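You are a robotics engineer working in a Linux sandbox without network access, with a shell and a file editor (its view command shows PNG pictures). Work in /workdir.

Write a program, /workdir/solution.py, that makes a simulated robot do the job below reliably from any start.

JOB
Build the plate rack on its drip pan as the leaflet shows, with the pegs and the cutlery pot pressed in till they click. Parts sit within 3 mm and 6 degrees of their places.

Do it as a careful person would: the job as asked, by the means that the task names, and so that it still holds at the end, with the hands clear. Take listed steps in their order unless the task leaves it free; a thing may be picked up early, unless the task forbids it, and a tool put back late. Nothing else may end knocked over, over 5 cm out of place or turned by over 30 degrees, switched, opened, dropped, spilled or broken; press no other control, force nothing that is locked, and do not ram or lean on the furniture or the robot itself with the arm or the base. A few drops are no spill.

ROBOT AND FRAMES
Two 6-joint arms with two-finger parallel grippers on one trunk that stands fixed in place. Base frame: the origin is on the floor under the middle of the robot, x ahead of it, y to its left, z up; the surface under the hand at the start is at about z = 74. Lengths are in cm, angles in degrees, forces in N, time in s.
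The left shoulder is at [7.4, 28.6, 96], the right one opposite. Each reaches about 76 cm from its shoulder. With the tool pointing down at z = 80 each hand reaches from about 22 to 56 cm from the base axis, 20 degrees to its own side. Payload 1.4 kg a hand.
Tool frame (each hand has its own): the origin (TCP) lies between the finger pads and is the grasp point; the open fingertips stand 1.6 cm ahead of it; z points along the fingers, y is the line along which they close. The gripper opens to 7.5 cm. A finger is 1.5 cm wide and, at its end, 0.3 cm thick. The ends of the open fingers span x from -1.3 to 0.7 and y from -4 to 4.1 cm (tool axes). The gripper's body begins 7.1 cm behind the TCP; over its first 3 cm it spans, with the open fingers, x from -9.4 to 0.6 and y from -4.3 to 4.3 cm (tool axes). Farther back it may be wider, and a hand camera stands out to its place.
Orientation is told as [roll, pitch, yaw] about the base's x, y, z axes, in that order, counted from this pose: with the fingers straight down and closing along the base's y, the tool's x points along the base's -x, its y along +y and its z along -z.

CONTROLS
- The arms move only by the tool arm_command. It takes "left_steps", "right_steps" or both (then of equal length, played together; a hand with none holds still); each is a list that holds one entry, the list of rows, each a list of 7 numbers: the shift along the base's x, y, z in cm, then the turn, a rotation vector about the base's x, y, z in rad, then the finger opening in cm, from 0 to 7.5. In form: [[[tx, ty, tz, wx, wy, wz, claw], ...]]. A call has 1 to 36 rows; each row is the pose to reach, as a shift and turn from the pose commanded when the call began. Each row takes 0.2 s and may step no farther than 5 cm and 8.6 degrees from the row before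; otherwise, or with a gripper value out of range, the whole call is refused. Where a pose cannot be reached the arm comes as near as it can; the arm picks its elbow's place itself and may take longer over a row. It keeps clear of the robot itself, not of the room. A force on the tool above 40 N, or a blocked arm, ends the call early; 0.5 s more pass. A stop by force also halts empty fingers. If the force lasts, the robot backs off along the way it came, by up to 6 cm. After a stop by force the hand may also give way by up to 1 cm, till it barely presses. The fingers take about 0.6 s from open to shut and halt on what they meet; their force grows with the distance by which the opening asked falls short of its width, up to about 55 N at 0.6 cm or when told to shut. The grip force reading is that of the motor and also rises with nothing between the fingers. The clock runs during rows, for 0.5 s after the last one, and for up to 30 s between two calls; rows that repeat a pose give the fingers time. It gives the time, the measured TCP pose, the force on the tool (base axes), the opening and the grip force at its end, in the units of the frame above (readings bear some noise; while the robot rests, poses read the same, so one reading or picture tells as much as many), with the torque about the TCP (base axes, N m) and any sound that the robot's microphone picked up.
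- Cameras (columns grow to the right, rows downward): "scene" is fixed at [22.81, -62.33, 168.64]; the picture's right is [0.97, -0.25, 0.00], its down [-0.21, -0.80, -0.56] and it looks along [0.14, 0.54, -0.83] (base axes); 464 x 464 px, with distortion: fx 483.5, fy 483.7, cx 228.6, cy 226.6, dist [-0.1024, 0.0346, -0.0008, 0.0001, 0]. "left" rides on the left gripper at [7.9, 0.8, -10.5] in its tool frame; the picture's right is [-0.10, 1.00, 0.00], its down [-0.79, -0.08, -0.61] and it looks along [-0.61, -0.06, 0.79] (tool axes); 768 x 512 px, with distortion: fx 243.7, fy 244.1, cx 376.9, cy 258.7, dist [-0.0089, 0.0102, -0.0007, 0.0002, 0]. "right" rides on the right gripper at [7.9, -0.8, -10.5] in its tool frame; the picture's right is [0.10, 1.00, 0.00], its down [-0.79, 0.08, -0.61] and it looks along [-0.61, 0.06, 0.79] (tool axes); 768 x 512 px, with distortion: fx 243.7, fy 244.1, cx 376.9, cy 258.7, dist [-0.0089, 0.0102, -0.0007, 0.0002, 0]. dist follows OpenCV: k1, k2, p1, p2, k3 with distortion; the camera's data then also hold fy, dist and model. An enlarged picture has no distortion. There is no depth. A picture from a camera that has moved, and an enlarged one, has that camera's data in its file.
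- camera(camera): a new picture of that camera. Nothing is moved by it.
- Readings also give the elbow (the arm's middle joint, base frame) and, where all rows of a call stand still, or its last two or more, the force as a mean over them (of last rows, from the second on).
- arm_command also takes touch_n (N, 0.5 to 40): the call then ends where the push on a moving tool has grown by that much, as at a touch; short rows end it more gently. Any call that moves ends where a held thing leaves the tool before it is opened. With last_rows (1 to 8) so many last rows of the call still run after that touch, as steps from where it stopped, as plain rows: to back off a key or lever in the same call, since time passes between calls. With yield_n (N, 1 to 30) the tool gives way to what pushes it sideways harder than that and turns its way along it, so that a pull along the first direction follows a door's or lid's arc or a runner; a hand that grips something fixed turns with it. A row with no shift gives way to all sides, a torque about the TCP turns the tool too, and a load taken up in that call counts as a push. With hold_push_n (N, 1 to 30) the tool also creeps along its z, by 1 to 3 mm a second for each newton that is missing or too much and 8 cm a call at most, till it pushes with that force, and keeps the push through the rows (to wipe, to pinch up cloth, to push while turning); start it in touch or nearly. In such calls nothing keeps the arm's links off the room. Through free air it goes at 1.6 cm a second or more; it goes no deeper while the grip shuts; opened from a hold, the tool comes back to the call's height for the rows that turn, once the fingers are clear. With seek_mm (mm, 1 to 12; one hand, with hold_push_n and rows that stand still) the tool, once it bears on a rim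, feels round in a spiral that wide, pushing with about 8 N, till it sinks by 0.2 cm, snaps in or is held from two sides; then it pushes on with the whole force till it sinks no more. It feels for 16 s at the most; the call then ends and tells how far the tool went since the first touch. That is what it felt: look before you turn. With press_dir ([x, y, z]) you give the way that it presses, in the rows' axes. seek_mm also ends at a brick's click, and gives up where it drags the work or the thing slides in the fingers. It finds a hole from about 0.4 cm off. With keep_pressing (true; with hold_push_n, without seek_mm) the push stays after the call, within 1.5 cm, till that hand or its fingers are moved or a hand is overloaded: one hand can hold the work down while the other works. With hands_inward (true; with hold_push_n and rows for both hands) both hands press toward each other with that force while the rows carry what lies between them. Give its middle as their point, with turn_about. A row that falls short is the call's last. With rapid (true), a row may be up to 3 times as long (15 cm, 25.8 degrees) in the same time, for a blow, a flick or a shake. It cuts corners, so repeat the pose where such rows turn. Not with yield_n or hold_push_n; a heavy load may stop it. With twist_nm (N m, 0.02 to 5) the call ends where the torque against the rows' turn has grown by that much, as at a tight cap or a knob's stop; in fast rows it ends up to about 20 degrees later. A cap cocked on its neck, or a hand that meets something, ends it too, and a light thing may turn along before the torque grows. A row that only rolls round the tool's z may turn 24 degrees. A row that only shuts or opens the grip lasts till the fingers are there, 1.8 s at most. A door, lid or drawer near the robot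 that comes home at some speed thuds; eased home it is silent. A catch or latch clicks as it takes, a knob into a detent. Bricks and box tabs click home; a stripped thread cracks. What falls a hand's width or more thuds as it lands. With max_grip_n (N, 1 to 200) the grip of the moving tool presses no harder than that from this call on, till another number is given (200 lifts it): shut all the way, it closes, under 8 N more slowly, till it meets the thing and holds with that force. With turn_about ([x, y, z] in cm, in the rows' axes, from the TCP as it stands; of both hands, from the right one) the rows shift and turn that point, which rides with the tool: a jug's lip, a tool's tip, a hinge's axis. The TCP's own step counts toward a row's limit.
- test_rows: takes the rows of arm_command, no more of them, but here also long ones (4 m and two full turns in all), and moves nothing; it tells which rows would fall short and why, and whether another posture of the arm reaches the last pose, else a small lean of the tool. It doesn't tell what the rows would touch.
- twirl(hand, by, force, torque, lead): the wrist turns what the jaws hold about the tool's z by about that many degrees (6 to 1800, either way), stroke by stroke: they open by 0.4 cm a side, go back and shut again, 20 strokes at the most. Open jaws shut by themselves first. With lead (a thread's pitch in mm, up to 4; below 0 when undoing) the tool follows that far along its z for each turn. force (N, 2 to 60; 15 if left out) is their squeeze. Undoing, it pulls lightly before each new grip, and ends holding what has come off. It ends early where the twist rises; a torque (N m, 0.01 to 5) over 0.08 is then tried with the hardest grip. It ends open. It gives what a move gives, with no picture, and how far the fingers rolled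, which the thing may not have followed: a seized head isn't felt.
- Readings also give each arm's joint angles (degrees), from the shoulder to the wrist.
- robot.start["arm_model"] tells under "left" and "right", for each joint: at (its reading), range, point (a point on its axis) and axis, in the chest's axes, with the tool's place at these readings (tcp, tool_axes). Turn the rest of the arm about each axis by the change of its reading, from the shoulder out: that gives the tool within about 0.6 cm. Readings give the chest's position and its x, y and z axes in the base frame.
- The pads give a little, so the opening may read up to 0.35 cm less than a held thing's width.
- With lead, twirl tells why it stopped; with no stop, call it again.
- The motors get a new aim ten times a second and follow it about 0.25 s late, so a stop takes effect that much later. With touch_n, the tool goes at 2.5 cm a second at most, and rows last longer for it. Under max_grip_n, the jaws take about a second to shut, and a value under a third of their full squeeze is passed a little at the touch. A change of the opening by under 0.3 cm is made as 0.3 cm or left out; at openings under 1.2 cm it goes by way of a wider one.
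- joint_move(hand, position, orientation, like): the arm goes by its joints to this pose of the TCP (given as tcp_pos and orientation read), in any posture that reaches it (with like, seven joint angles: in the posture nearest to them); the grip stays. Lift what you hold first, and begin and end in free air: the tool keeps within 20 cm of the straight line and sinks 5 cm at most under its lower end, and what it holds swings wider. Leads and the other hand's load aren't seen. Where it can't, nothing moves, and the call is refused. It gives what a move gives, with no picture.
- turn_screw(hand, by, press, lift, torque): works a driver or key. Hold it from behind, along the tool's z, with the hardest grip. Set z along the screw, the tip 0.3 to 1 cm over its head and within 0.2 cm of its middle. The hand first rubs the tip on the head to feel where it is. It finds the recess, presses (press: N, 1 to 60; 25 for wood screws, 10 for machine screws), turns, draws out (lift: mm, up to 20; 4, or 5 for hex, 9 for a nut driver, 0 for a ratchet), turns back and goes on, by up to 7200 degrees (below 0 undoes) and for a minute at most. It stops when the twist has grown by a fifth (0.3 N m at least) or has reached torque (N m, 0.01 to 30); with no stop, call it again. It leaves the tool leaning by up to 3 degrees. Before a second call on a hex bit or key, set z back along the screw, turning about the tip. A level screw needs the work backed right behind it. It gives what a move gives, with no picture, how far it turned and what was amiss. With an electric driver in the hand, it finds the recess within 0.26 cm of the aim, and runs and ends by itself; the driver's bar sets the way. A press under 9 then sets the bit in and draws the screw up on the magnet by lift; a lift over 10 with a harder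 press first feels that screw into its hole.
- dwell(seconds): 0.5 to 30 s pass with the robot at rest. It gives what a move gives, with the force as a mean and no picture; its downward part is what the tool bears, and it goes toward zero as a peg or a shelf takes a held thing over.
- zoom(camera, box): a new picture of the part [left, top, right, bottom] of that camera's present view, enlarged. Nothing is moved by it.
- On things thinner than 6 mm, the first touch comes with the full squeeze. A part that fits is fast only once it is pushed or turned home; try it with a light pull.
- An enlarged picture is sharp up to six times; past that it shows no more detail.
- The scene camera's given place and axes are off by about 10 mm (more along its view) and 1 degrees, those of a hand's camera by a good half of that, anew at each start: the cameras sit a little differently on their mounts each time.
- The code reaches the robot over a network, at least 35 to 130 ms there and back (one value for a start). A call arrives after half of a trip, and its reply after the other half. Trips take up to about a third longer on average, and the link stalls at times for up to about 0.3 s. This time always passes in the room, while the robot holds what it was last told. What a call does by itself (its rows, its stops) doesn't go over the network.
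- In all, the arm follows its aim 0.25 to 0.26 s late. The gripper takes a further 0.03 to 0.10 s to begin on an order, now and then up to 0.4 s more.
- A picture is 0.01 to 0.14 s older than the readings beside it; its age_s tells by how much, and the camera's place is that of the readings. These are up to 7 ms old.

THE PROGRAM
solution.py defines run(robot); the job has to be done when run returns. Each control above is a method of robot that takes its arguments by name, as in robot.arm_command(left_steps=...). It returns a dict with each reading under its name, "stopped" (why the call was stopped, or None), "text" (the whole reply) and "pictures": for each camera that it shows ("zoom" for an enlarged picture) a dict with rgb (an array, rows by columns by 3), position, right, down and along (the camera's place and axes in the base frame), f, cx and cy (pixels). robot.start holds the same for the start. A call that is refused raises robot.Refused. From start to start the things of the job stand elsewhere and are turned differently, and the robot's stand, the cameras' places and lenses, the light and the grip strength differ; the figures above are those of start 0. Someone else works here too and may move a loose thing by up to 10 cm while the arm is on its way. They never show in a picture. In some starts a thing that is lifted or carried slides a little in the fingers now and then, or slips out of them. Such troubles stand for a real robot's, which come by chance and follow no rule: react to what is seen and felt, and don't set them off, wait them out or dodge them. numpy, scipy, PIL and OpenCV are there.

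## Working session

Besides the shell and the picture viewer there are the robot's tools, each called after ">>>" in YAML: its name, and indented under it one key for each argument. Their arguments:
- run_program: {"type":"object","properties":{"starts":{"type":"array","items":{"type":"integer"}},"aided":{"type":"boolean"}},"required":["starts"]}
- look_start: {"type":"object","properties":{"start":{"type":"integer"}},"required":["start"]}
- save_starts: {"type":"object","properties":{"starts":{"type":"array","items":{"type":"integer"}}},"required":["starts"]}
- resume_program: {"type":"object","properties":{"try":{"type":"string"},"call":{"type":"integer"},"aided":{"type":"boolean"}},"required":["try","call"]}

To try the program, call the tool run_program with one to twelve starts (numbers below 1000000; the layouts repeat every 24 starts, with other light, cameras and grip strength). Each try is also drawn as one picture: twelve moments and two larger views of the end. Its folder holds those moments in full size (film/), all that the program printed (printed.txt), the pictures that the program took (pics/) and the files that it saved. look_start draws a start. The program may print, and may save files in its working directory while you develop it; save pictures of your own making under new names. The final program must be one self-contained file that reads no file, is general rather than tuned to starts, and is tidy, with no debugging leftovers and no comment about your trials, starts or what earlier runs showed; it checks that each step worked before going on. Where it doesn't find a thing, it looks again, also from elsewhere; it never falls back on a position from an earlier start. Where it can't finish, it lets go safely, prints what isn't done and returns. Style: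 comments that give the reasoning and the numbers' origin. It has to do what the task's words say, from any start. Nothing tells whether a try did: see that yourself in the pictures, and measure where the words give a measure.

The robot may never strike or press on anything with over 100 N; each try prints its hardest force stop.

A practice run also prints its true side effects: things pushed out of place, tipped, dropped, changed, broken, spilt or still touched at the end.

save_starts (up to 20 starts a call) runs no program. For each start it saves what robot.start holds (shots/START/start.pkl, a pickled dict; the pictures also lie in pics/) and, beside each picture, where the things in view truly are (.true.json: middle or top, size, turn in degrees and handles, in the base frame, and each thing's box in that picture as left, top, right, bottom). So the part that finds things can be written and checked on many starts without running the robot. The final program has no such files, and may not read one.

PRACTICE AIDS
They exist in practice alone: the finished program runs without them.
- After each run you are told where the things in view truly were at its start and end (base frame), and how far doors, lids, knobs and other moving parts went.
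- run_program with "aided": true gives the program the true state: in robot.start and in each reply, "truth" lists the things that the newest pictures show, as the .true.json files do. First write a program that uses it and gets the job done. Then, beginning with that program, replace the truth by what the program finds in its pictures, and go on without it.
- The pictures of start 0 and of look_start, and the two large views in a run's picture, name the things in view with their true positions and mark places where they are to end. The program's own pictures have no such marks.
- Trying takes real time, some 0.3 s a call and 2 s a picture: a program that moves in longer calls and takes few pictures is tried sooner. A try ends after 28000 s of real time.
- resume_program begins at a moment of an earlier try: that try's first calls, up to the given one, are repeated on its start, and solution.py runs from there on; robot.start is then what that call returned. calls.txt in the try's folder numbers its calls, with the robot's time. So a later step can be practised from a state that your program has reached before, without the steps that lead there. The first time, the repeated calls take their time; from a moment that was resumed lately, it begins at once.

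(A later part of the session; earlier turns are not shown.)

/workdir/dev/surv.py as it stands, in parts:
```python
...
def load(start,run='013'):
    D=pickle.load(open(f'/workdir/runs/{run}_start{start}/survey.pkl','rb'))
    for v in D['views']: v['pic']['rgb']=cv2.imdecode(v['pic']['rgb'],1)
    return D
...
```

```bash
cd /workdir; cat src/j_job.py; cat tmp/snaps.py; cat dev/build.py
```

```text
# ---------------------------------------------------------------------------------------------
# The two arms at the table: looking, travelling, taking and passing things
# ---------------------------------------------------------------------------------------------

LEAFLET = Shape(plain=[((-30, 5, 16), (54, 10, 34))])  # with room for its spread, in a frame that leans back
LEAFLET_AT = pose((0, 20, 0), turn([-0.38, 0, 0]))     # from the peg stand
# Moves that may have gone unseen: of a part between the pads (tool axes), and of one that lies about.
# A thing that was moved farther than that counts as missing and is sought anew.
SLIDE = spread((0.6, 0.05, 0.6), (0.5, 5, 0.5))
NUDGE = spread((0.4, 0.4, 0.05), (0.3, 0.3, 2))
# Poses, in a thing's own frame, at which it looks much the same: a hole or a pin farther on, or end for end.
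BY_HOLES = [pose((x, 0, 0)) for x in (-9.75, -4.75, 4.75, 9.75)]
LOOKALIKES = {"foot": [pose((x, 0, 0)) for x in PIN_X[::2]], "plain rail": BY_HOLES,
              "green rail": BY_HOLES + [pose(rotation=yawed(180))], "pan": BY_HOLES[1:3] + [pose((0, y, 0)) for y in PIN_X[::2]],
              "pot": [pose(POT_HEIGHT * UP, turn([math.pi, 0, 0]))],
              **{kind: [pose((height - less) * UP, turn([math.pi, 0, 0])) for less in (0, TENON)] for kind, height in PEG_HEIGHT.items()}}
# Places to look from, mirrored for the two arms: degrees inward about the shoulder, radius, height,
# lean, and degrees that the camera glances inward. Each spot of the table shows from two or more.
STATIONS = [(35, 27, 100, 12, 0), (45, 30, 93, 20, -30), (40, 35, 101, 25, 20), (35, 24, 97, -12, 0), (15, 35, 101, 25, -25),
            (5, 27, 100, 12, 0), (-10, 22, 97, -12, 0), (-15, 35, 101, 25, 25), (-40, 35, 101, 25, 0), (-45, 24, 97, -5, 0)]


def between_pads(thing, cov):
    """A covariance in the axes of the tool that holds the thing, put into the thing's own."""
    return in_axes(thing.frame).T @ cov @ in_axes(thing.frame)


def shifts(reach, step):
    """A square grid of shifts on the table, the shortest first."""
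    return sorted(itertools.product(range(-reach, reach + 1, step), repeat=2), key=norm)


def framing(thing):
    return WIDE if thing.kind in BARS else CLOSE


class Bench:
    def __init__(self, robot):
        self.world = World()
        self.arms = [Arm(robot, side, self.world) for side in ("left", "right")]
        self.pan, self.stand, self.pot = Thing("pan"), Thing("stand"), Thing("pot")
        self.kit = [self.pan, self.stand, *map(Thing, ("green rail", "plain rail", "plain rail", "foot", "foot")), self.pot]
        self.view, self.surveys = None, 0

    def other(self, arm):
        return self.arms[arm is self.arms[0]]

    def held(self, arm):
        return next((thing for thing in self.world.things if thing.holder is arm), None)

    def solids(self, things):
        """Those of the things that stand on the table, with their poses; and the leaflet and the robot's chest."""
        standing = [thing for thing in things if thing.frame is not None and not thing.holder]
        leaflet = [(LEAFLET, self.stand.frame @ LEAFLET_AT)] if self.stand in standing else []
        return [(thing.shape, thing.frame) for thing in standing] + leaflet + [(CHEST, pose())]

    def room(self, *solids, without=None):
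        """All that is in the way, with any further solids. A fixture that is being sought still counts where it was."""
        things = dict.fromkeys([*self.world.things, self.stand, self.pan, *self.pan.riders])
        return Room([*solids, *self.solids(thing for thing in things if thing is not without)])

    def surroundings(self, arm):
        """The room with the other arm in it, and the balls of this hand and its load."""
        other, load, balls = self.other(arm), self.held(arm), hand_balls(max(arm.width, arm.opening))
        if load:
            own = load.shape.balls()
            balls = np.r_[balls, np.c_[apply(load.frame, own[:, :3]), own[:, 3]]]
        return self.room(arm_solid(other, other.tool, other.width)), balls

    def travel(self, arm, goal, pace=3.5):
        room, balls = self.surroundings(arm)
        arm.follow(room.route(arm, goal, balls), pace)

    def reaches(self, arm, goal):
        """Travel to a pose that the job can do without, and tell whether the arm got there."""
        try:
            self.travel(arm, goal)
        except Unreachable:
            return False
        return True

    def first_free(self, arm, tools, wanted):
        """The first of the tool poses that is in reach and has the wanted clearance, or None."""
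        (room, balls), tools = self.surroundings(arm), np.array(tools)
        good = np.isfinite(strain(arm, tools)) & (room.clearance(arm, tools, balls) > wanted)
        return tools[good.argmax()] if good.any() else None

    def park(self, arm):
        way = math.copysign(55, arm.linkage.base[1])
        goal = tool_pose(arm.linkage.base + yawed(way) @ [27, 0, 3], way, 10)
        if norm(gap(goal, arm.tool)) > 6:
            self.travel(arm, goal)

    # -- Looking

    def look(self, arm, box, watched=(), fingers=False):
        """Take a picture and learn from all that shows in it; returns what did. The rack and the fixtures come
        first, as they tell where the camera is. The watched things and the hand's own load may have moved a little."""
        world, load, astray = self.world, self.held(arm), {thing: NUDGE for thing in watched}
        if load and not HANDLING[load.kind].fills(arm.width):
            raise Missing([load])
        self.view = view = arm.picture(box)
        if fingers:
            world.see_fingers(view)
        view.cover_gripper(arm.mount, arm.width, 0.2)
        order, seen = world.things, []
        for thing in order:
            thing.last_fit = None
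            if thing is load or thing.holder and thing in watched:
                astray[thing] = between_pads(thing, SLIDE)
        # One part of the rack may show a single edge and be fitted to the wrong one, so first all count together.
        if self.pan in order and self.pan.riders:
            if world.see(self.pan, view, astray.pop(self.pan, None), self.pan.riders):
                seen.append(self.pan)
            else:
                order = [thing for thing in order if thing not in (self.pan, *self.pan.riders)]
        first = [*reversed(self.pan.riders), self.pan, self.stand]
        order.sort(key=lambda thing: first.index(thing) if thing in first else len(first) + bool(thing.holder))
        seen += [thing for thing in order if world.see(thing, view, astray.get(thing))]
        view.eye = arm.eye
        return seen

    def confirm(self, arm, box, *things):
        """Look, and if need be again with less trust in the arm, before giving up on the things' places."""
        for box in (box, WIDE):
            seen = self.look(arm, box, things)
            if all(thing in seen for thing in things):
                return
            arm.unsettle(0.3, 3)
        raise Missing([thing for thing in things if thing not in seen])

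    def rule_out_lookalikes(self, thing):
        lookalikes = [other for other in LOOKALIKES[thing.kind] if (thing.frame @ other)[2, 2] > -0.9]  # none on its head
        if lookalikes and self.world.swap_if_better(thing, self.view, lookalikes):
            raise Failed(f"the {thing.kind} lies otherwise than it seemed")

    def lose(self, thing):
        thing.searches = 0
        if thing.kind in HANDLING and not thing.holder:
            thing.given_up = thing.given_up + [thing.frame[:3, 3]]
        for member in (thing, *thing.riders):
            self.world.forget(member)

    def survey(self):
        """Look at all of the table, each time from slightly other places. Returns the views,
        and gives up on the places of the things that mostly didn't show where they should."""
        views, verdicts, aside = [], {thing: [] for thing in self.world.things}, (0, 9, -9)[self.surveys % 3]
        for arm in self.arms:
            self.park(self.other(arm))
            inward = -math.copysign(1, arm.linkage.base[1])
            arm.opening = arm.opening if self.held(arm) else FULL_OPEN
            for count, (azimuth, radius, z, lean, glance) in enumerate(STATIONS):
                x, y, _ = arm.linkage.base + yawed(inward * (azimuth + aside)) @ [radius + abs(aside) / 3, 0, 0]
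                tool = self.first_free(arm, [tool_pose([x, y, z + up], inward * (azimuth + glance), lean) for up in (0, 4)], 2.5)
                if tool is not None and self.reaches(arm, tool):
                    seen = self.look(arm, WIDE, fingers=not self.surveys and count < 3)
                    views.append(self.view)
                    for thing in verdicts:
                        verdicts[thing] += [thing in seen] if thing.last_fit and not thing.holder else []
        self.surveys += 1
        for thing, shown in verdicts.items():
            if len(shown) > 2 and np.mean(shown) < 0.3 and thing not in self.pan.riders:
                self.lose(thing)
        return views

    # -- Taking and passing

    def close_on(self, arm, thing, grasp, lying=True):
        """From back along the fingers, go in by sight and shut them on the thing."""
        how = HANDLING[thing.kind]
        arm.opening = how.opening
        arm.tried.append(thing.frame @ grasp)
        self.travel(arm, backed(thing.frame @ grasp, BACK))
        self.confirm(arm, WIDE, thing)
        if lying:
            self.rule_out_lookalikes(thing)
        arm.settle(backed(thing.frame @ grasp, BACK), 0.4)
        if not arm.line(thing.frame @ grasp):
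            raise Failed(f"the {thing.kind} is out of the {arm.side} arm's reach")
        self.look(arm, framing(thing), [thing])
        if thing.last_fit and min(thing.last_fit.support, 2 * thing.last_fit.marks) < ENOUGH:  # here the fingers shade its marks
            self.confirm(arm, WIDE, thing)
        arm.settle(thing.frame @ grasp, 0.17)
        arm.grip(0)
        if not how.fills(arm.width):
            raise Missing([thing])

    def take(self, arm, thing):
        """The thing now rides with the hand. The pads have centred it and squared it to themselves."""
        self.world.hand_over(thing, arm)
        self.world.loosen([thing], between_pads(thing, spread((0.08, 0.45, 0.08), (2, 0.7, 2))))

    def pick(self, arm, thing, grasp):
        self.park(self.other(arm))
        self.close_on(arm, thing, grasp)
        thing.origin = thing.frame
        self.take(arm, thing)
        arm.line(raised(arm.tool, LIFT))
        self.confirm(arm, framing(thing), thing)

    def pass_over(self, thing, meeting, grasp):
        giver, taker = thing.holder, self.other(thing.holder)
        self.travel(giver, meeting)
        self.confirm(giver, framing(thing), thing)
        self.world.hand_over(thing, None)
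        try:
            self.close_on(taker, thing, grasp, lying=False)
        except Failed:
            self.world.hand_over(thing, giver)
            raise
        self.take(taker, thing)
        giver.grip(HANDLING[thing.kind].opening)
        giver.line(backed(giver.tool, BACK))
        self.park(giver)
        self.confirm(taker, framing(thing), thing)

    def descend(self, thing, frame, reach):
        """Aim the held thing at a pose and then ever lower, by `reach` at most, till it is held up: till
        the arm trails by more than friction explains, or pushes. A harder push would bend the wrist."""
        arm, idle = thing.holder, thing.holder.force[2]
        for depth in np.arange(0, reach, 0.33):
            arm.steer(raised(frame, -depth) @ inv(thing.frame), free=False)
            trail, push = thing.pose[2, 3] - frame[2, 3] + depth, arm.force[2] - idle
            if trail > 0.75 or push > 7 or trail > 0.45 and push > 3:
                break
        arm.unsettle(0.5, 2)
        self.world.loosen([thing], between_pads(thing, spread(0.03, 0.2)))

    def let_go(self, thing):
        arm = thing.holder
        if norm(gap(arm.aim, arm.read)[:3]) > 0.25:
            arm.steer(arm.tool, free=False)  # a hand that still pushes would drop as it opens
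        self.world.hand_over(thing, None)
        self.world.loosen([thing], spread(0.12, 1))
        arm.grip(HANDLING[thing.kind].opening)
        arm.unsettle(0, 1.5)
        arm.line(backed(arm.tool, BACK))

    def set_down(self, thing):
        """Put a held thing back where it was taken from, or else on the nearest free spot."""
        arm, balls = thing.holder, thing.shape.balls()
        lowest = (apply(thing.pose, balls[:, :3])[:, 2] - balls[:, 3]).min()
        spots = [pose((x, y, TABLE_Z - lowest)) @ thing.pose for x, y in shifts(20, 4)]
        # The table is known to reach as far toward the robot as the peg board does.
        spots = [spot for spot in spots if apply(inv(self.stand.frame) @ spot, balls[:, :3])[:, 1].min() > 4 - BOARD[1] / 2]
        tools = raised(np.array([*thing.origin @ HANDLING[thing.kind].spins, *spots]), LIFT) @ inv(thing.frame)
        tool = self.first_free(arm, tools, 1.0)
        if tool is None:
            raise Failed(f"there is no room to set the {thing.kind} down")
        rest = raised(tool, -LIFT) @ thing.frame
        self.travel(arm, tool)
        self.look(arm, framing(thing))
        self.descend(thing, raised(rest, 1.8), 3)
        self.let_go(thing)

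    def onward(self, giver, kind, grasp, finish, again):
        """The best way to pass a part to the other hand, and if need be and `again` back once more,
        given each arm's cost to finish with each grasp: its cost, meeting pose and the taker's grasp."""
        how, taker = HANDLING[kind], self.other(giver)
        cost, meetings = takeovers(giver, taker, kind, grasp)
        least, rest = cost.min((0, 2)), finish[taker].copy()
        if again and np.isinf(least + rest).all():
            for k in np.argsort(least)[:min(8, np.isfinite(least).sum())]:
                rest[k] = self.onward(taker, kind, how.grasps[k], finish, False)[0]
        cost += rest[:, None]
        for m, k, s in zip(*np.unravel_index(np.argsort(cost, None)[:min(30, np.isfinite(cost).sum())], cost.shape)):
            frame, theirs = meetings[m] @ inv(grasp), how.spins[s] @ how.grasps[k]
            tools = np.array([frame @ theirs, backed(frame @ theirs, BACK), meetings[m], backed(meetings[m], BACK)])
            room, hand = self.room(arm_solid(giver, meetings[m], how.opening)), hand_balls(how.opening)
            if (room.clearance(taker, tools[:2], hand).min() > 0.3 and self.room().clearance(giver, tools[2:], hand).min() > 2
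                    and self.room().distance(np.r_[riding(tools[0], hand), apply(frame, SHAPES[kind].balls()[:, :3])]).min() > 4):
                return cost[m, k, s], meetings[m], theirs
        return np.inf, None, None
import pickle,glob,re,sys,collections
hist=collections.defaultdict(collections.Counter)
for r in sorted(glob.glob('runs/02[2-9]_*')):
    try: C=pickle.load(open(r+'/calls.pkl','rb'))
    except Exception: continue
    cur=None;seq=[]
    for l in open(r+'/log.txt'):
        m=re.search(r'\] t\d+ fit (.*?) in hole (\d)',l)
        if m: cur=m.group(1);hole=m.group(2);seq=[]
        if cur:
            m=re.match(r'\s*\[(\d+)\] (push (\d+)|steer\*)',l)
            if m and int(m.group(1))<=len(C) and m.group(3)!='0':
                n,k,o=C[int(m.group(1))-1];side=next(iter(k)).split('_')[0]
                seq.append((m.group(3) or 's',o[side+'_tcp_pos'][2],(o.get(side+'_mean force') or o[side+'_ft_force'])[2],'heard' in o['text']))
            if 'fit ->' in l:
                h=[i for i,s in enumerate(seq) if s[3]];hist[cur][seq[h[0]][0] if h else 'none']+=1
                if cur==sys.argv[1]:
                    end=h[0]+1 if h else len(seq);first=max([i for i,s in enumerate(seq[:end]) if s[0]=='s' and (h or i<12) and not any(t[0]=='34' for t in seq[:i])] or [0]);z0=seq[first][1]
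                    print(r[5:],hole,' '.join(f"{s[0]}:{s[1]-z0:.2f}/{s[2]:.0f}{'!' if s[3] else ''}" for s in seq[first:end][:8]))
                cur=None
print(dict(hist))
import sys,glob
src=''.join(open(f).read() for f in sorted(glob.glob('/workdir/src/[a-z]_*.py')))
mode=sys.argv[1];opt=dict(a.split('=',1) for a in sys.argv[2:]);opt={k:int(v) if v.isdigit() else v for k,v in opt.items()}
if 'resume' in opt: opt['resume']=glob.glob('/workdir/'+opt['resume'])[0]
if mode!='final':
    src+=open('/workdir/dev/hooks.py').read()+f'OPT={opt!r}\n'
open('/workdir/solution.py','w').write(src);compile(src,'s','exec');print(mode,len(src.splitlines()),'lines',opt)
```

```bash
cd /workdir; export OMP_NUM_THREADS=1 OPENBLAS_NUM_THREADS=1; sed -i "s/n,k,o=C\[int(m.group(1))-1\];side=next(iter(k)).split('_')\[0\]/n,k,o=C[int(m.group(1))-1];side=next(iter(k)).split('_')[0]\n                if n!='arm_command' or not isinstance(o,dict) or side+'_tcp_pos' not in o: continue/" tmp/snaps.py; sed -i "s#runs/02\[2-9\]_\*#runs/02[35]_*#" tmp/snaps.py; python tmp/snaps.py "short peg" | tail -50; python tmp/snaps.py "pot" | tail -25;  python tmp/snaps.py "long peg" | tail -30
```

```text
023_start31 1 s:0.00/11 7:0.00/8 13:-0.21/9 18:-0.53/16!
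023_start32 1 s:0.00/4 7:-0.30/8 13:-1.04/9!
023_start32 2 s:0.00/3 7:-0.18/4 13:-0.52/11 18:-1.10/13!
023_start32 3 s:0.00/4 7:-0.19/0 13:-0.70/3 18:-1.20/8 22:-1.54/16 26:-1.83/23 30:-2.23/25 34:-2.54/28
023_start34 1 s:0.00/9 7:-0.12/11 13:-0.53/8!
023_start34 2 s:0.00/13 7:-0.35/3 13:-0.61/10 18:-1.07/9!
023_start34 3 s:0.00/11 7:-0.14/11 13:-0.50/10!
023_start48 3 s:0.00/13 7:-0.03/10 13:-0.36/10!
023_start48 2 s:0.00/9 7:-0.02/7 13:-0.17/11 18:-0.55/12!
023_start48 1 s:0.00/10 7:-0.01/7 13:-0.15/11 18:-0.52/10!
023_start50 1 s:0.00/7 7:0.00/0 13:-0.17/8 18:-0.38/12 22:-0.76/12!
023_start50 2 s:0.00/10 7:-0.07/10 13:-0.30/11 18:-0.75/13!
023_start50 3 s:0.00/4 7:-0.11/5 13:-0.32/9 18:-0.79/11!
025_start12 1 s:0.00/8 7:-0.02/8 13:-0.17/12 18:-0.61/14!
025_start12 2 s:0.00/9 7:-0.02/7 13:-0.16/13 18:-0.59/12!
025_start12 3 s:0.00/12 7:-0.03/8 13:-0.33/9!
025_start13 3 s:0.00/8 7:-0.09/8 13:-0.29/13 18:-0.75/10!
025_start13 2 s:0.00/7 7:-0.06/9 13:-0.38/8 18:-0.70/14!
025_start13 1 s:0.00/8 7:-0.06/8 13:-0.28/13 18:-0.73/14!
025_start14 1 s:0.00/6 7:-0.04/4 13:-0.21/9 18:-0.61/9!
025_start14 2 s:0.00/12 7:-0.02/11 13:-0.36/9!
025_start14 3 s:0.00/7 7:-0.04/8 13:-0.21/11 18:-0.67/13!
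025_start15 3 s:0.00/10 7:-0.10/9 13:-0.48/9!
025_start15 2 s:0.00/10 7:-0.05/9 13:-0.16/13 18:-0.55/12!
025_start15 1 s:0.00/9 7:0.00/8 13:-0.09/10 18:-0.30/9 22:-0.57/12!
025_start16 1 s:0.00/9 7:-0.11/11 13:-0.54/10!
025_start16 2 s:0.00/10 7:0.01/9 13:-0.34/7!
025_start16 3 s:0.00/8 7:-0.10/7 13:-0.34/10 18:-0.69/15!
025_start17 1 s:0.00/9 7:-0.02/12 13:-0.38/10 18:-0.66/15 22:-0.94/22 26:-1.25/24 30:-1.65/29 34:-2.06/33
025_start17 2 s:0.00/9 7:-0.02/8 13:-0.16/13 18:-0.58/12!
025_start17 3 s:0.00/9 7:-0.02/7 13:-0.30/10 18:-0.60/14!
025_start18 3 s:0.00/10 7:-0.04/9 13:-0.39/8!
025_start18 2 s:0.00/7 7:-0.08/7 13:-0.32/8 18:-0.81/11!
025_start18 1 s:0.00/8 7:-0.11/11 13:-0.48/9 18:-0.79/17 22:-1.10/20 26:-1.46/26 30:-2.02/26 34:-2.39/32
025_start19 1 s:0.00/7 7:-0.03/6 13:-0.07/10 18:-0.21/13 22:-0.47/9!
025_start19 2 s:0.00/3 7:-0.20/4 13:-0.57/7 18:-1.12/12!
025_start19 3 s:0.00/9 7:-0.08/10 13:-0.24/13 18:-0.65/15!
025_start20 1 s:0.00/12 7:0.00/8 13:-0.27/6 18:-0.52/12!
025_start20 2 s:0.00/8 7:-0.04/6 13:-0.19/12 18:-0.65/12!
025_start20 3 s:0.00/11 7:-0.04/10 13:-0.43/12!
025_start21 1 s:0.00/9 7:-0.05/7 13:-0.22/12 18:-0.62/10!
025_start21 2 s:0.00/9 7:-0.04/8 13:-0.33/9 18:-0.70/15!
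025_start21 3 s:0.00/6 7:-0.14/8 13:-0.46/12 18:-0.95/16!
025_start22 3 s:0.00/9 7:-0.02/9 13:-0.30/9 18:-0.56/15!
025_start22 2 s:0.00/9 7:-0.04/6 13:-0.17/12 18:-0.52/8!
025_start22 1 s:0.00/11 7:-0.03/10 13:-0.10/13 18:-0.44/9!
025_start23 3 s:0.00/10 7:-0.13/9 13:-0.65/8!
025_start23 2 s:0.00/12 7:-0.01/10 13:-0.27/8 18:-0.53/16!
025_start23 1 s:0.00/8 7:-0.02/6 13:-0.17/11 18:-0.61/14!
{'long peg': Counter({'18': 94, '13': 76, '7': 3, '22': 2}), 'short peg': Counter({'18': 40, '13': 16, 'none': 4, '22': 3}), 'pot': Counter({'22': 10, '18': 6, '30': 2, '26': 2})}
023_start25 4 s:0.00/7 7:-0.02/10 13:-0.14/15 18:-0.32/19!
023_start27 4 s:0.00/8 7:-0.03/6 13:-0.23/13 18:-0.43/17 22:-0.79/20!
023_start29 4 s:0.00/10 7:-0.06/9 13:-0.26/12 18:-0.40/17 22:-0.72/19 26:-1.00/18 30:-1.20/26!
023_start30 4 s:0.00/7 7:-0.04/7 13:-0.11/12 18:-0.22/15 22:-0.28/18 26:-0.51/22!
023_start31 4 s:0.00/5 7:-0.61/0 13:-1.25/10 18:-1.49/16 22:-1.89/19!
023_start32 4 s:0.00/10 7:0.00/10 13:-0.06/10 18:-0.19/16 22:-0.32/20!
023_start34 4 s:0.00/10 7:0.00/4 13:-0.16/8 18:-0.32/15 22:-0.60/17 26:-0.91/17 30:-1.12/28!
023_start48 4 s:0.00/5 7:-1.03/3 13:-1.36/16 18:-1.60/22!
025_start12 4 s:0.00/10 7:-0.02/7 13:-0.11/13 18:-0.27/17!
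025_start13 4 s:0.00/10 7:-0.06/10 13:-0.25/16 18:-0.46/19!
025_start14 4 s:0.00/13 7:-0.02/10 13:-0.13/13 18:-0.37/18!
025_start15 4 s:0.00/8 7:-0.08/7 13:-0.27/14 18:-0.45/19 22:-0.78/20!
025_start16 4 s:0.00/10 7:-0.04/7 13:-0.19/13 18:-0.36/16 22:-0.56/21!
025_start17 4 s:0.00/13 7:0.05/10 13:-0.05/13 18:-0.19/18!
025_start18 4 s:0.00/8 7:-0.11/9 13:-0.21/15 18:-0.36/18 22:-0.64/22!
025_start19 4 s:0.00/12 7:0.02/6 13:-0.06/10 18:-0.14/18 22:-0.26/20!
025_start20 4 s:0.00/10 7:0.02/5 13:-0.07/8 18:-0.17/16 22:-0.30/19 26:-0.53/21!
025_start21 4 s:0.00/8 7:-0.06/5 13:-0.31/12 18:-0.46/16 22:-0.83/18!
025_start22 4 s:0.00/8 7:-0.12/11 13:-0.22/15 18:-0.37/18 22:-0.64/22!
025_start23 4 s:0.00/4 7:-0.01/8 13:-0.11/13 18:-0.21/18 22:-0.36/19!
{'long peg': Counter({'18': 94, '13': 76, '7': 3, '22': 2}), 'short peg': Counter({'18': 40, '13': 16, 'none': 4, '22': 3}), 'pot': Counter({'22': 10, '18': 6, '30': 2, '26': 2})}
025_start20 4 s:0.00/10 7:-0.09/8 13:-0.57/9!
025_start20 1 s:0.00/8 7:-0.16/11 13:-0.82/10!
025_start20 2 s:0.00/5 7:-0.21/3 13:-0.55/12 18:-1.09/11!
025_start20 3 s:0.00/7 7:-0.14/10 13:-0.66/9!
025_start20 4 s:0.00/8 7:-0.03/5 13:-0.20/12 18:-0.65/14!
025_start21 1 s:0.00/8 7:-0.18/11 13:-0.67/8!
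025_start21 2 s:0.00/8 7:-0.30/2 13:-0.88/6 18:-1.52/12!
025_start21 3 s:0.00/6 7:-0.27/4 13:-0.68/11 18:-1.22/14!
025_start21 4 s:0.00/6 7:-0.56/4 13:-1.30/8!
025_start21 1 s:0.00/8 7:-0.12/4 13:-0.43/10 18:-1.09/13!
025_start21 2 s:0.00/6 7:-0.21/6 13:-0.94/10!
025_start21 3 s:0.00/5 7:-0.25/8 13:-0.61/12 18:-1.16/13!
025_start21 4 s:0.00/7 7:-0.33/3 13:-0.88/7 18:-1.48/11!
025_start22 4 s:0.00/10 7:-0.07/12 13:-0.48/13!
025_start22 3 s:0.00/5 7:-0.18/6 13:-0.37/12 18:-0.84/12!
025_start22 2 s:0.00/7 7:-0.16/11 13:-0.63/10!
025_start22 1 s:0.00/8 7:-0.09/10 13:-0.40/9 18:-0.67/17!
025_start22 4 s:0.00/7 7:-0.05/8 13:-0.15/10 18:-0.58/9!
025_start22 3 s:0.00/8 7:-0.14/11 13:-0.51/8!
025_start22 2 s:0.00/11 7:-0.09/11 13:-0.47/9!
025_start22 1 s:0.00/4 7:-0.11/2 13:-0.34/5 18:-0.57/11 22:-1.01/8!
025_start23 4 s:0.00/9 7:-0.13/9 13:-0.55/7 18:-0.84/17!
025_start23 3 s:0.00/9 7:-0.03/5 13:-0.23/13 18:-0.73/14!
025_start23 2 s:0.00/8 7:-0.19/2 13:-0.66/7 18:-1.25/8!
025_start23 1 s:0.00/9 7:-0.25/3 13:-0.69/10 18:-1.22/15!
025_start23 4 s:0.00/6 7:-0.30/5 13:-0.83/10 18:-1.39/14!
025_start23 3 s:0.00/6 7:-0.29/8 13:-0.59/14 18:-1.01/16!
025_start23 2 s:0.00/11 7:-0.25/2 13:-0.66/10 18:-1.20/14!
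025_start23 1 s:0.00/11 7:0.00/9 13:-0.41/8!
{'long peg': Counter({'18': 94, '13': 76, '7': 3, '22': 2}), 'short peg': Counter({'18': 40, '13': 16, 'none': 4, '22': 3}), 'pot': Counter({'22': 10, '18': 6, '30': 2, '26': 2})}
```

```bash
cd /workdir; grep -n "fit short peg" runs/025_start17/log.txt runs/025_start18/log.txt runs/023_start27/log.txt | head; python - <<'E'
import pickle,re
for r in ('025_start17','025_start18'):
    L=open(f'runs/{r}/log.txt').read().splitlines()
    i=[k for k,l in enumerate(L) if 'fit short peg in hole 1' in l][0]
    print('\n'.join(l[:170] for l in L[i:i+60]))
    break
E
```

```text
runs/025_start17/log.txt:569:[525] t704 fit short peg in hole 1 of the front rail short peg
runs/025_start17/log.txt:650:[600] t784 fit short peg in hole 2 of the front rail short peg
runs/025_start17/log.txt:693:[638] t830 fit short peg in hole 3 of the front rail short peg
runs/025_start18/log.txt:544:[485] t663 fit short peg in hole 3 of the front rail short peg
runs/025_start18/log.txt:584:[520] t705 fit short peg in hole 2 of the front rail short peg
runs/025_start18/log.txt:630:[561] t752 fit short peg in hole 1 of the front rail short peg
runs/023_start27/log.txt:606:[553] t700 fit short peg in hole 3 of the front rail short peg
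runs/023_start27/log.txt:650:[592] t747 fit short peg in hole 2 of the front rail short peg
runs/023_start27/log.txt:944:[862] t978 fit short peg in hole 1 of the front rail short peg
[525] t704 fit short peg in hole 1 of the front rail short peg
  [527] look r RK+72/68:0.10 gr+79/79:0.04 pl+73/72:0.01 pl+76/69:0.02 fo+67/67:0.03 pa+61/66:0.02 sh*+61/49:0.02
[527] t708 post_witness short peg in hole 1 of the front rail short peg
   post_witness -> left [17.4 17.5 92.2]z[ 0.66 -0.07 -0.75] 
  [529] look l RK+77/72:0.26 gr+84/85:0.05 pl+78/71:0.02 pl+80/72:0.03 fo+67/67:0.02 pa+66/70:0.02 sh*+59/53:0.02
  [531] look r RK+71/64:0.10 gr+78/77:0.03 pl+77/70:0.01 pl+77/71:0.01 fo+63/63:0.01 pa+57/64:0.03 sh*+63/53:0.00
  [532] look l RK+76/72:0.04 gr+84/86:0.02 pl+77/70:0.02 pl+79/71:0.02 fo+64/64:0.01 pa+64/66:0.02 sh*+57/51:0.05
  [533] steer [ 0.08 -0.16 -0.21] -> [0.01 0.09 0.18] F [-0.6 -2.9 -1.2] play -0.14
  [534] look r RK+72/67:0.04 gr+78/77:0.02 pl+75/68:0.01 pl+80/75:0.01 fo+61/61:0.02 pa+59/65:0.02 sh*+60/52:0.02
  [535] look l RK+77/73:0.03 gr+85/87:0.02 pl+77/70:0.02 pl+80/72:0.02 fo+64/64:0.02 pa+64/67:0.02 sh*+55/48:0.02
  [536] steer [0.03 0.08 0.21] -> [-0.05 -0.01  0.1 ] F [2.  0.8 0.1] play -0.02
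  [537] look r RK+71/66:0.06 gr+77/76:0.02 pl+75/68:0.01 pl+80/78:0.01 fo+61/61:0.02 pa+61/67:0.02 sh*+61/51:0.01
  [538] look l RK+77/73:0.03 gr+85/87:0.02 pl+78/70:0.02 pl+80/72:0.02 fo+64/64:0.02 pa+64/67:0.02 sh*+56/50:0.01
   line_up -> None [[-0.02, 0.01, 1.72]] tilt 0.3 F [2.  0.8 0.1] 
  [539] steer* [-0.02 -0.03  1.02] -> [-0.05  0.12  0.21] F [-1.4 -3.   1.5] play -0.14
  [540] steer* [-0.05  0.12  0.54] -> [-0.05  0.09  0.2 ] F [0.9 1.2 3.9] play 0.14
  [541] steer* [-0.05  0.09  0.53] -> [-0.07  0.04  0.34] F [-2.8 -2.   5.5] play 0.11
  [542] steer* [-0.07  0.04  0.67] -> [-0.02  0.08  0.54] F [1.  1.4 9.2] play 0.07
  [543] look r RK+71/65:0.13 gr+74/63:0.05 pl+75/67:0.01 pl+81/77:0.02 fo+63/63:0.02 pa+58/66:0.01 sh*+57/38:0.03
  [544] look l RK+77/71:0.04 gr+85/84:0.02 pl+77/70:0.02 pl+72/66:0.05 fo+68/68:0.02 pa+65/67:0.03 sh*+59/49:0.06
   lower -> True [[0.03, 0.05, 0.43]] tilt 0.2 F [1.  1.4 9.2] 
  [545] push 7 miss [ 0.02  0.1   0.08  0.22 -0.23  0.17] F [ 0.9  2.9 11.5]
  [546] look r RK+71/65:0.10 gr+73/64:0.03 pl+75/68:0.01 pl+80/77:0.02 fo+62/62:0.01 pa+59/68:0.01 sh*+71/67:0.04
  [547] look l RK+77/71:0.03 gr+85/85:0.02 pl+78/70:0.02 pl+80/73:0.02 fo+69/69:0.03 pa+64/67:0.02 sh*+55/44:0.09
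  [548] push 13 miss [ 0.02  0.07 -0.26 -0.02 -0.08  0.09] F [0.2 1.  9.6]
  [549] look r RK+71/64:0.04 gr+73/59:0.03 pl+77/69:0.01 pl+80/76:0.02 fo+61/61:0.02 pa+62/69:0.01 sh*+60/40:0.01
  [550] look l RK+77/70:0.04 gr+83/75:0.03 pl+78/70:0.02 pl+80/72:0.02 fo+65/65:0.04 pa+65/68:0.03 sh*+59/48:0.04
  [551] push 18 miss [ 0.09 -0.08 -0.22 -0.55 -0.14 -0.13] F [-1.1 -1.1 15.4]
  [552] look r RK+71/66:0.18 gr+76/75:0.04 pl+76/70:0.01 pl+80/75:0.02 fo+60/60:0.01 pa+61/69:0.01 sh*+59/37:0.03
  [553] look l RK+76/71:0.05 gr+83/78:0.03 pl+77/70:0.03 pl+80/71:0.04 fo+61/61:0.04 pa+65/67:0.03 sh*+61/52:0.01
  [554] push 22 miss [-0.07 -0.06 -0.23 -0.46  0.02  0.16] F [-1.9  0.8 21.7]
  [555] look r RK+71/66:0.30 gr+76/76:0.03 pl+76/70:0.01 pl+80/75:0.02 fo+62/62:0.01 pa+59/67:0.01 sh*+56/34:0.02
  [556] look l RK+76/71:0.06 gr+83/76:0.04 pl+78/69:0.04 pl+80/71:0.05 fo+62/62:0.05 pa+65/67:0.04 sh*+60/51:0.02
  [557] push 26 miss [ 0.12 -0.12 -0.28 -0.51 -0.47 -0.1 ] F [-1.2  0.5 24.5]
  [558] look r RK+71/65:0.40 gr+75/71:0.05 pl+76/69:0.03 pl+80/77:0.03 fo+64/64:0.01 pa+60/68:0.01 sh*+59/38:0.04
  [559] look l RK+77/71:0.07 gr+82/75:0.04 pl+78/70:0.05 pl+80/71:0.06 fo+62/62:0.05 pa+65/69:0.04 sh*+60/51:0.03
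  [560] push 30 miss [-0.05 -0.06 -0.39 -0.29 -0.22  0.25] F [ 0.4  2.3 29.3]
  [561] look r RK+71/66:0.53 gr+76/74:0.07 pl+77/69:0.04 pl+80/78:0.03 fo+62/62:0.02 pa+60/69:0.02 sh*+57/34:0.03
  [562] look l RK+77/71:0.07 gr+82/74:0.04 pl+77/70:0.05 pl+80/71:0.06 fo+62/62:0.04 pa+65/68:0.05 sh*+61/52:0.01
  [563] push 34 miss [ 0.1  -0.06 -0.43 -0.54 -0.21  0.16] F [-2.1 -0.9 32.6]
  [564] look r RK+71/66:0.30 gr+76/74:0.05 pl+76/69:0.03 pl+79/77:0.03 fo+60/60:0.01 pa+61/71:0.01 sh*+68/58:0.06
  [565] look l RK+77/72:0.07 gr+84/82:0.04 pl+78/69:0.05 pl+79/71:0.06 fo+60/60:0.04 pa+65/69:0.05 sh*+56/28:0.10
  [566] steer* [ 0.06 -0.02  0.  ] -> [0.19 0.15 0.48] F [-2.8 -4.1  5.1] play -0.11
  [566] push 0 miss [ 0.19  0.15  0.48  0.32 -0.28 -0.17] F [-2.8 -4.1  5.1]
   press -> False [[0.23, 0.18, 0.14]] tilt 0.4 F [-2.8 -4.1  5.1] 
  [567] push 7 miss [ 0.14  0.24  0.05  0.23 -0.37  0.03] F [-1.6 -2.8  7.8]
  [568] look r RK+72/66:0.42 gr+76/72:0.05 pl+76/68:0.01 pl+81/75:0.01 fo+62/62:0.01 pa+61/71:0.02 sh*+73/65:0.05
  [569] look l RK+77/72:0.07 gr+85/83:0.04 pl+77/70:0.05 pl+80/71:0.06 fo+62/62:0.04 pa+65/68:0.05 sh*+56/28:0.03
  [570] push 13 miss [ 0.11  0.05  0.02  0.26 -0.31  0.25] F [ 1.1  1.4 16.7]
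  [571] look r RK+71/66:0.09 gr+76/73:0.02 pl+77/69:0.02 pl+81/77:0.02 fo+62/62:0.02 pa+61/70:0.01 sh*+72/62:0.02
  [572] look l RK+78/72:0.08 gr+85/82:0.05 pl+78/69:0.06 pl+80/71:0.07 fo+60/60:0.06 pa+64/67:0.05 sh*+54/25:0.03
  [573] push 18 miss [ 0.06 -0.07 -0.05 -0.22 -0.17  0.25] F [-0.8 -0.8 18.7]
  [574] look r RK+71/64:0.13 gr+76/72:0.03 pl+77/69:0.01 pl+80/76:0.02 fo+61/61:0.02 pa+60/67:0.02 sh*+70/62:0.02
  [575] look l RK+78/73:0.08 gr+85/82:0.05 pl+78/69:0.06 pl+79/71:0.07 fo+61/61:0.05 pa+65/68:0.05 sh*+60/30:0.03
  [576] push 22 miss [-0.04 -0.09 -0.17 -0.37 -0.05  0.32] F [-0.5  1.6 24.3]
  [577] look r RK+71/65:0.28 gr+76/75:0.03 pl+76/70:0.01 pl+79/76:0.01 fo+61/61:0.02 pa+62/70:0.01 sh*+63/39:0.02
  [578] look l RK+77/72:0.08 gr+84/81:0.05 pl+77/69:0.06 pl+79/70:0.07 fo+63/63:0.06 pa+64/67:0.05 sh*+54/23:0.04
  [579] push 26 miss [ 0.05 -0.   -0.32 -0.52 -0.01  0.25] F [-1.3 -0.3 24.8]
  [580] look r RK+70/64:0.36 gr+76/71:0.05 pl+76/69:0.03 pl+80/76:0.02 fo+61/61:0.03 pa+61/70:0.01 sh*+70/65:0.04
  [581] look l RK+77/73:0.08 gr+85/83:0.05 pl+78/69:0.06 pl+80/71:0.07 fo+63/63:0.05 pa+65/68:0.05 sh*+58/27:0.01
```

```bash
cd /workdir; python - <<'E'
import pickle,re,numpy as np
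C=pickle.load(open('runs/025_start17/calls.pkl','rb'))
for i in range(544,553):
    n,k,o=C[i-1]
    print(i,n,{a:(b if not isinstance(b,(list,np.ndarray)) or len(str(b))<60 else '...') for a,b in k.items()})
    print('   ',{a:b for a,b in o.items() if a not in('pictures','text') and ('right' in a or a=='t' or 'heard' in a)})
    if n=='zoom': print(o.get('text'), {a:b for a,b in list(o.get('pictures',{}).values())[0].items() if a!='rgb'} if o.get('pictures') else '')
print(C[547][2]['text']); print(np.round(C[547][1]['right_steps'],3))
E
cat dev/hooks.py | head -80
```

```text
544 zoom {'camera': 'left', 'box': [276, 132, 492, 276]}
    {}
3.55 times; it has an f, cx and cy of its own 
545 arm_command {'right_steps': '...'}
    {'t': 727.9, 'right_tcp_pos': [36.44, 13.29, 84.74], 'right_orientation': [-1.5, -23.3, 60.7], 'right_ft_force': [0.9, 2.9, 11.5], 'right_torque': [-0.01, 0.01, -0.01], 'right_grip_width': 1.54, 'right_gripper_force': 54.6, 'right_joint angles': [55.1, 51.1, 0.0, 61.9, 43.7, 89.3, -5.2], 'right_elbow': [18.9, -11.5, 112.6], "right joints allow a turn about the tool's z of": [120.0, -110.0]}
546 zoom {'camera': 'right', 'box': [168, 0, 600, 288]}
    {}
1.78 times; it has an f, cx and cy of its own 
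547 zoom {'camera': 'left', 'box': [276, 132, 492, 276]}
    {}
3.55 times; it has an f, cx and cy of its own 
548 arm_command {'right_steps': '...'}
    {'t': 730.3, 'right_tcp_pos': [36.41, 13.17, 84.38], 'right_orientation': [-1.5, -23.0, 60.7], 'right_ft_force': [0.2, 1.0, 9.6], 'right_torque': [0.07, -0.02, -0.04], 'right_grip_width': 1.54, 'right_gripper_force': 55.4, 'right_joint angles': [55.0, 51.3, 0.0, 62.3, 43.4, 89.3, -5.2], 'right_elbow': [18.92, -11.5, 112.5], "right joints allow a turn about the tool's z of": [120.0, -110.0]}
549 zoom {'camera': 'right', 'box': [168, 0, 600, 288]}
    {}
1.78 times; it has an f, cx and cy of its own 
550 zoom {'camera': 'left', 'box': [276, 132, 492, 276]}
    {}
3.55 times; it has an f, cx and cy of its own 
551 arm_command {'right_steps': '...'}
    {'t': 732.7, 'right_tcp_pos': [36.32, 13.06, 84.1], 'right_orientation': [-1.9, -22.4, 60.9], 'right_ft_force': [-1.1, -1.1, 15.4], 'right_torque': [0.16, -0.03, 0.0], 'right_grip_width': 1.54, 'right_gripper_force': 55.5, 'right_joint angles': [55.2, 51.6, 0.0, 62.3, 43.6, 89.7, -5.3], 'right_elbow': [18.9, -11.4, 112.4], "right joints allow a turn about the tool's z of": [120.0, -110.0]}
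552 zoom {'camera': 'right', 'box': [168, 0, 600, 288]}
    {}
1.78 times; it has an f, cx and cy of its own 
t: 730.3
left_tcp_pos: [16.79, 15.83, 93.35]
left_orientation: [-6.0, -44.6, -0.9]
left_ft_force: [0.3, 0.9, -0.8]
left_torque: [0.01, 0.03, -0.04]
left_grip_width: 7.49
left_gripper_force: 0.1
left_joint angles: [79.3, -40.3, 0.0, 146.1, 55.3, 131.6, 68.8]
left_elbow: [3.22, 44.8, 116.1]
right_tcp_pos: [36.41, 13.17, 84.38]
right_orientation: [-1.5, -23.0, 60.7]
right_ft_force: [0.2, 1.0, 9.6]
right_torque: [0.07, -0.02, -0.04]
right_grip_width: 1.54
right_gripper_force: 55.4
right_joint angles: [55.0, 51.3, 0.0, 62.3, 43.4, 89.3, -5.2]
right_elbow: [18.92, -11.5, 112.5]
right joints allow a turn about the tool's z of: [120.0, -110.0]
chest position: [-0.01, 0.01, 96.0]
chest axes: [[1.0, 0.0, 0.0001], [0.0, 1.0, 0.0], [-0.0001, 0.0, 1.0]]
[[[-0.119 -0.233 -0.171 -0.01   0.005  0.001  0.   ]
  [-0.238 -0.465 -0.342 -0.02   0.009  0.002  0.   ]
  [-0.356 -0.698 -0.513 -0.029  0.014  0.003  0.   ]
  [-0.475 -0.931 -0.685 -0.039  0.018  0.004  0.   ]
  [-0.475 -0.931 -0.685 -0.039  0.018  0.004  0.   ]]]


# ======================================================================= development hooks
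import os, re, copy, traceback, pickle, time, io
np.set_printoptions(precision=2, suppress=True, linewidth=170)
LOG = open('log.txt', 'w'); CALLS = []
def say(*a): print(*a, file=LOG, flush=True)
def deg(s): return s * [1, 1, 1, 57.3, 57.3, 57.3]
class Tap:
    def __init__(s, r, n=0): s.r = r; s.start = r.start; s.Refused = r.Refused; s.n = n; s.truth = r.start.get('truth'); s.t = 0; s.dropping = False; s.drops = 0; s.dice = np.random.default_rng(int(r.start['pictures']['left']['rgb'].sum()))
    def __getattr__(s, name):
        def call(**k):
            rows = next(iter(k.values()))[0] if name == 'arm_command' else []
            if s.dropping and len(rows) > 7 and rows[0][6] == 0:
                key = next(iter(k)); at = int(s.dice.integers(1, min(len(rows) - 3, 9))); s.dropping = False; s.drops += 1
                s.r.arm_command(**{key: [[r[:6] + [0.0 if i < at else s.drop_width] for i, r in enumerate(rows[:at + 3])]]}); s.n += 1
                out = s.r.arm_command(**{key: [[[0.0] * 7]]}); s.n += 1; out['stopped'] = f'forced drop in row {at}'; say(f'  [{s.n}] FORCED DROP row {at}')
                return out
            out = getattr(s.r, name)(**k); s.n += 1; s.truth = out.get('truth') or s.truth; s.t = out.get('t', s.t)
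            CALLS.append((name, k, {a: b for a, b in out.items() if a != 'pictures'}))
            for p in (out.get('pictures') or {}).values(): s.pic = p
            snd = [l for l in out['text'].split('\n') if re.search('sound|heard|click|thud|short|slid|slip|reach', l)]
            if out.get('stopped') or snd: say(f'  [{s.n}] STOP/SOUND', out.get('stopped'), snd)
            return out
        return call
class Pk(pickle.Pickler):
    def persistent_id(s, o):
        if isinstance(o, Tap): return ('tap',)
        if isinstance(o, View): return ('view',)
        if isinstance(o, type) and globals().get(o.__name__) is o and o.__module__ == Thing.__module__: return ('class', o.__name__)
        if isinstance(o, Shape):
            for k, v in SHAPES.items():
                if v is o: return ('shape', k)
def dumps(o):
    f = io.BytesIO(); Pk(f, 2).dump(o); return f.getvalue()
def loads(b, robot=None):
    class U(pickle.Unpickler):
        def persistent_load(s, p): return {'tap': lambda: robot, 'view': lambda: None, 'class': lambda: globals()[p[1]], 'shape': lambda: SHAPES[p[1]]}[p[0]]()
    return U(io.BytesIO(b)).load()
def draw(world, view, things=None):
    im = view.rgb.copy()
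    for t in things or world.things:
        rows = world.outline(view, t)(t.pose)
        for p in view.project(apply(t.pose, rows[:, :3])): cv2.circle(im, tuple(int(x) for x in np.round(p * 4)), 3, (255, 0, 0) if t.holder else (0, 0, 255), -1, cv2.LINE_AA, 2)
    return im
def brief(x):
    if isinstance(x, Arm): return x.side
    if isinstance(x, Thing): return x.kind
    if isinstance(x, Place): return x.name
    if isinstance(x, np.ndarray) and x.shape == (4, 4): return f'{x[:3, 3].round(1)}z{x[:3, 2].round(2)}'
    if isinstance(x, tuple): return '(' + ' '.join(map(brief, x)) + ')'
    if isinstance(x, (dict, list)): return '..'
    return str(x)
def install(tap):
    os.makedirs('look', exist_ok=True); os.makedirs('snap', exist_ok=True); look = Bench.look; see = World.see; line = []
    def see2(self, thing, view, astray=None, riders=(), firm=False):
        ok = see(self, thing, view, astray, riders, firm); f = thing.last_fit
        if f: line.append(f'{"RK" if riders else thing.kind[:2]}{"*" if thing.holder else ""}{"+" if ok else "-"}{f.support*100:.0f}/{f.marks*100:.0f}:{norm(f.step[:3]):.2f}{"!" if f.surprise > GATE else ""}')
        return ok
    def look2(self, arm, *a, **k):
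        del line[:]; pre = dumps(self); out = look(self, arm, *a, **k); n = tap.n
        say(f'  [{n}] look {arm.side[0]}', ' '.join(line))
        cv2.imwrite(f'look/{n:04d}.jpg', draw(self.world, self.view)[:, :, ::-1], [1, 88])
        pic = dict(tap.pic); pic['rgb'] = cv2.imencode('.jpg', pic['rgb'], [1, 96])[1]
        pickle.dump(dict(pre=pre, post=dumps(self), pic=pic, side=arm.side, truth=tap.truth, args=dumps((a, k))), open(f'look/{n:04d}.pkl', 'wb'))
        return out
    Bench.look = look2; World.see = see2
    def trace(cls, name, snap=False, after=None):
        old = getattr(cls, name)
        def new(self, *a, **k):
            name in ('line_up', 'lower', 'press', 'back_off', 'accept') or say(f'[{tap.n}] t{tap.t:.0f} {name}', *map(brief, a)); t0 = time.process_time()
            if snap:
                open(f'snap/{tap.n:04d}_{name}.pkl', 'wb').write(dumps(self)); pickle.dump(CALLS, open('calls.pkl', 'wb'))
            out = old(self, *a, **k); dt = time.process_time() - t0
            if out is not None or after: say(f'   {name} ->', brief(out), after(self, *a) if after else '', f'cpu {dt:.0f}' if dt > 5 else '')
            return out
        setattr(cls, name, new)
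    off = lambda self, place, thing, *a: str(self.offsets(place, thing).round(2).tolist()) + f' tilt {angle_between(thing.pose[:3, 2], UP):.1f} F {thing.holder.force if thing.holder else ""}'
    trace(Job, 'fetch', True); trace(Job, 'fit', True, off); trace(Job, 'choose'); trace(Job, 'secure_pot', True); trace(Job, 'overlook'); trace(Job, 'post_witness', False, lambda self, place, thing: brief(self.other(thing.holder).tool)); trace(Job, 'recover', True); trace(Job, 'inspect', True); trace(Bench, 'set_down', True); trace(Bench, 'lose'); trace(Bench, 'survey', True)
    trace(Bench, 'pick', False, lambda self, arm, thing, grasp: f'inhand {deg(gap(inv(thing.frame), grasp))} w {arm.width}')
```

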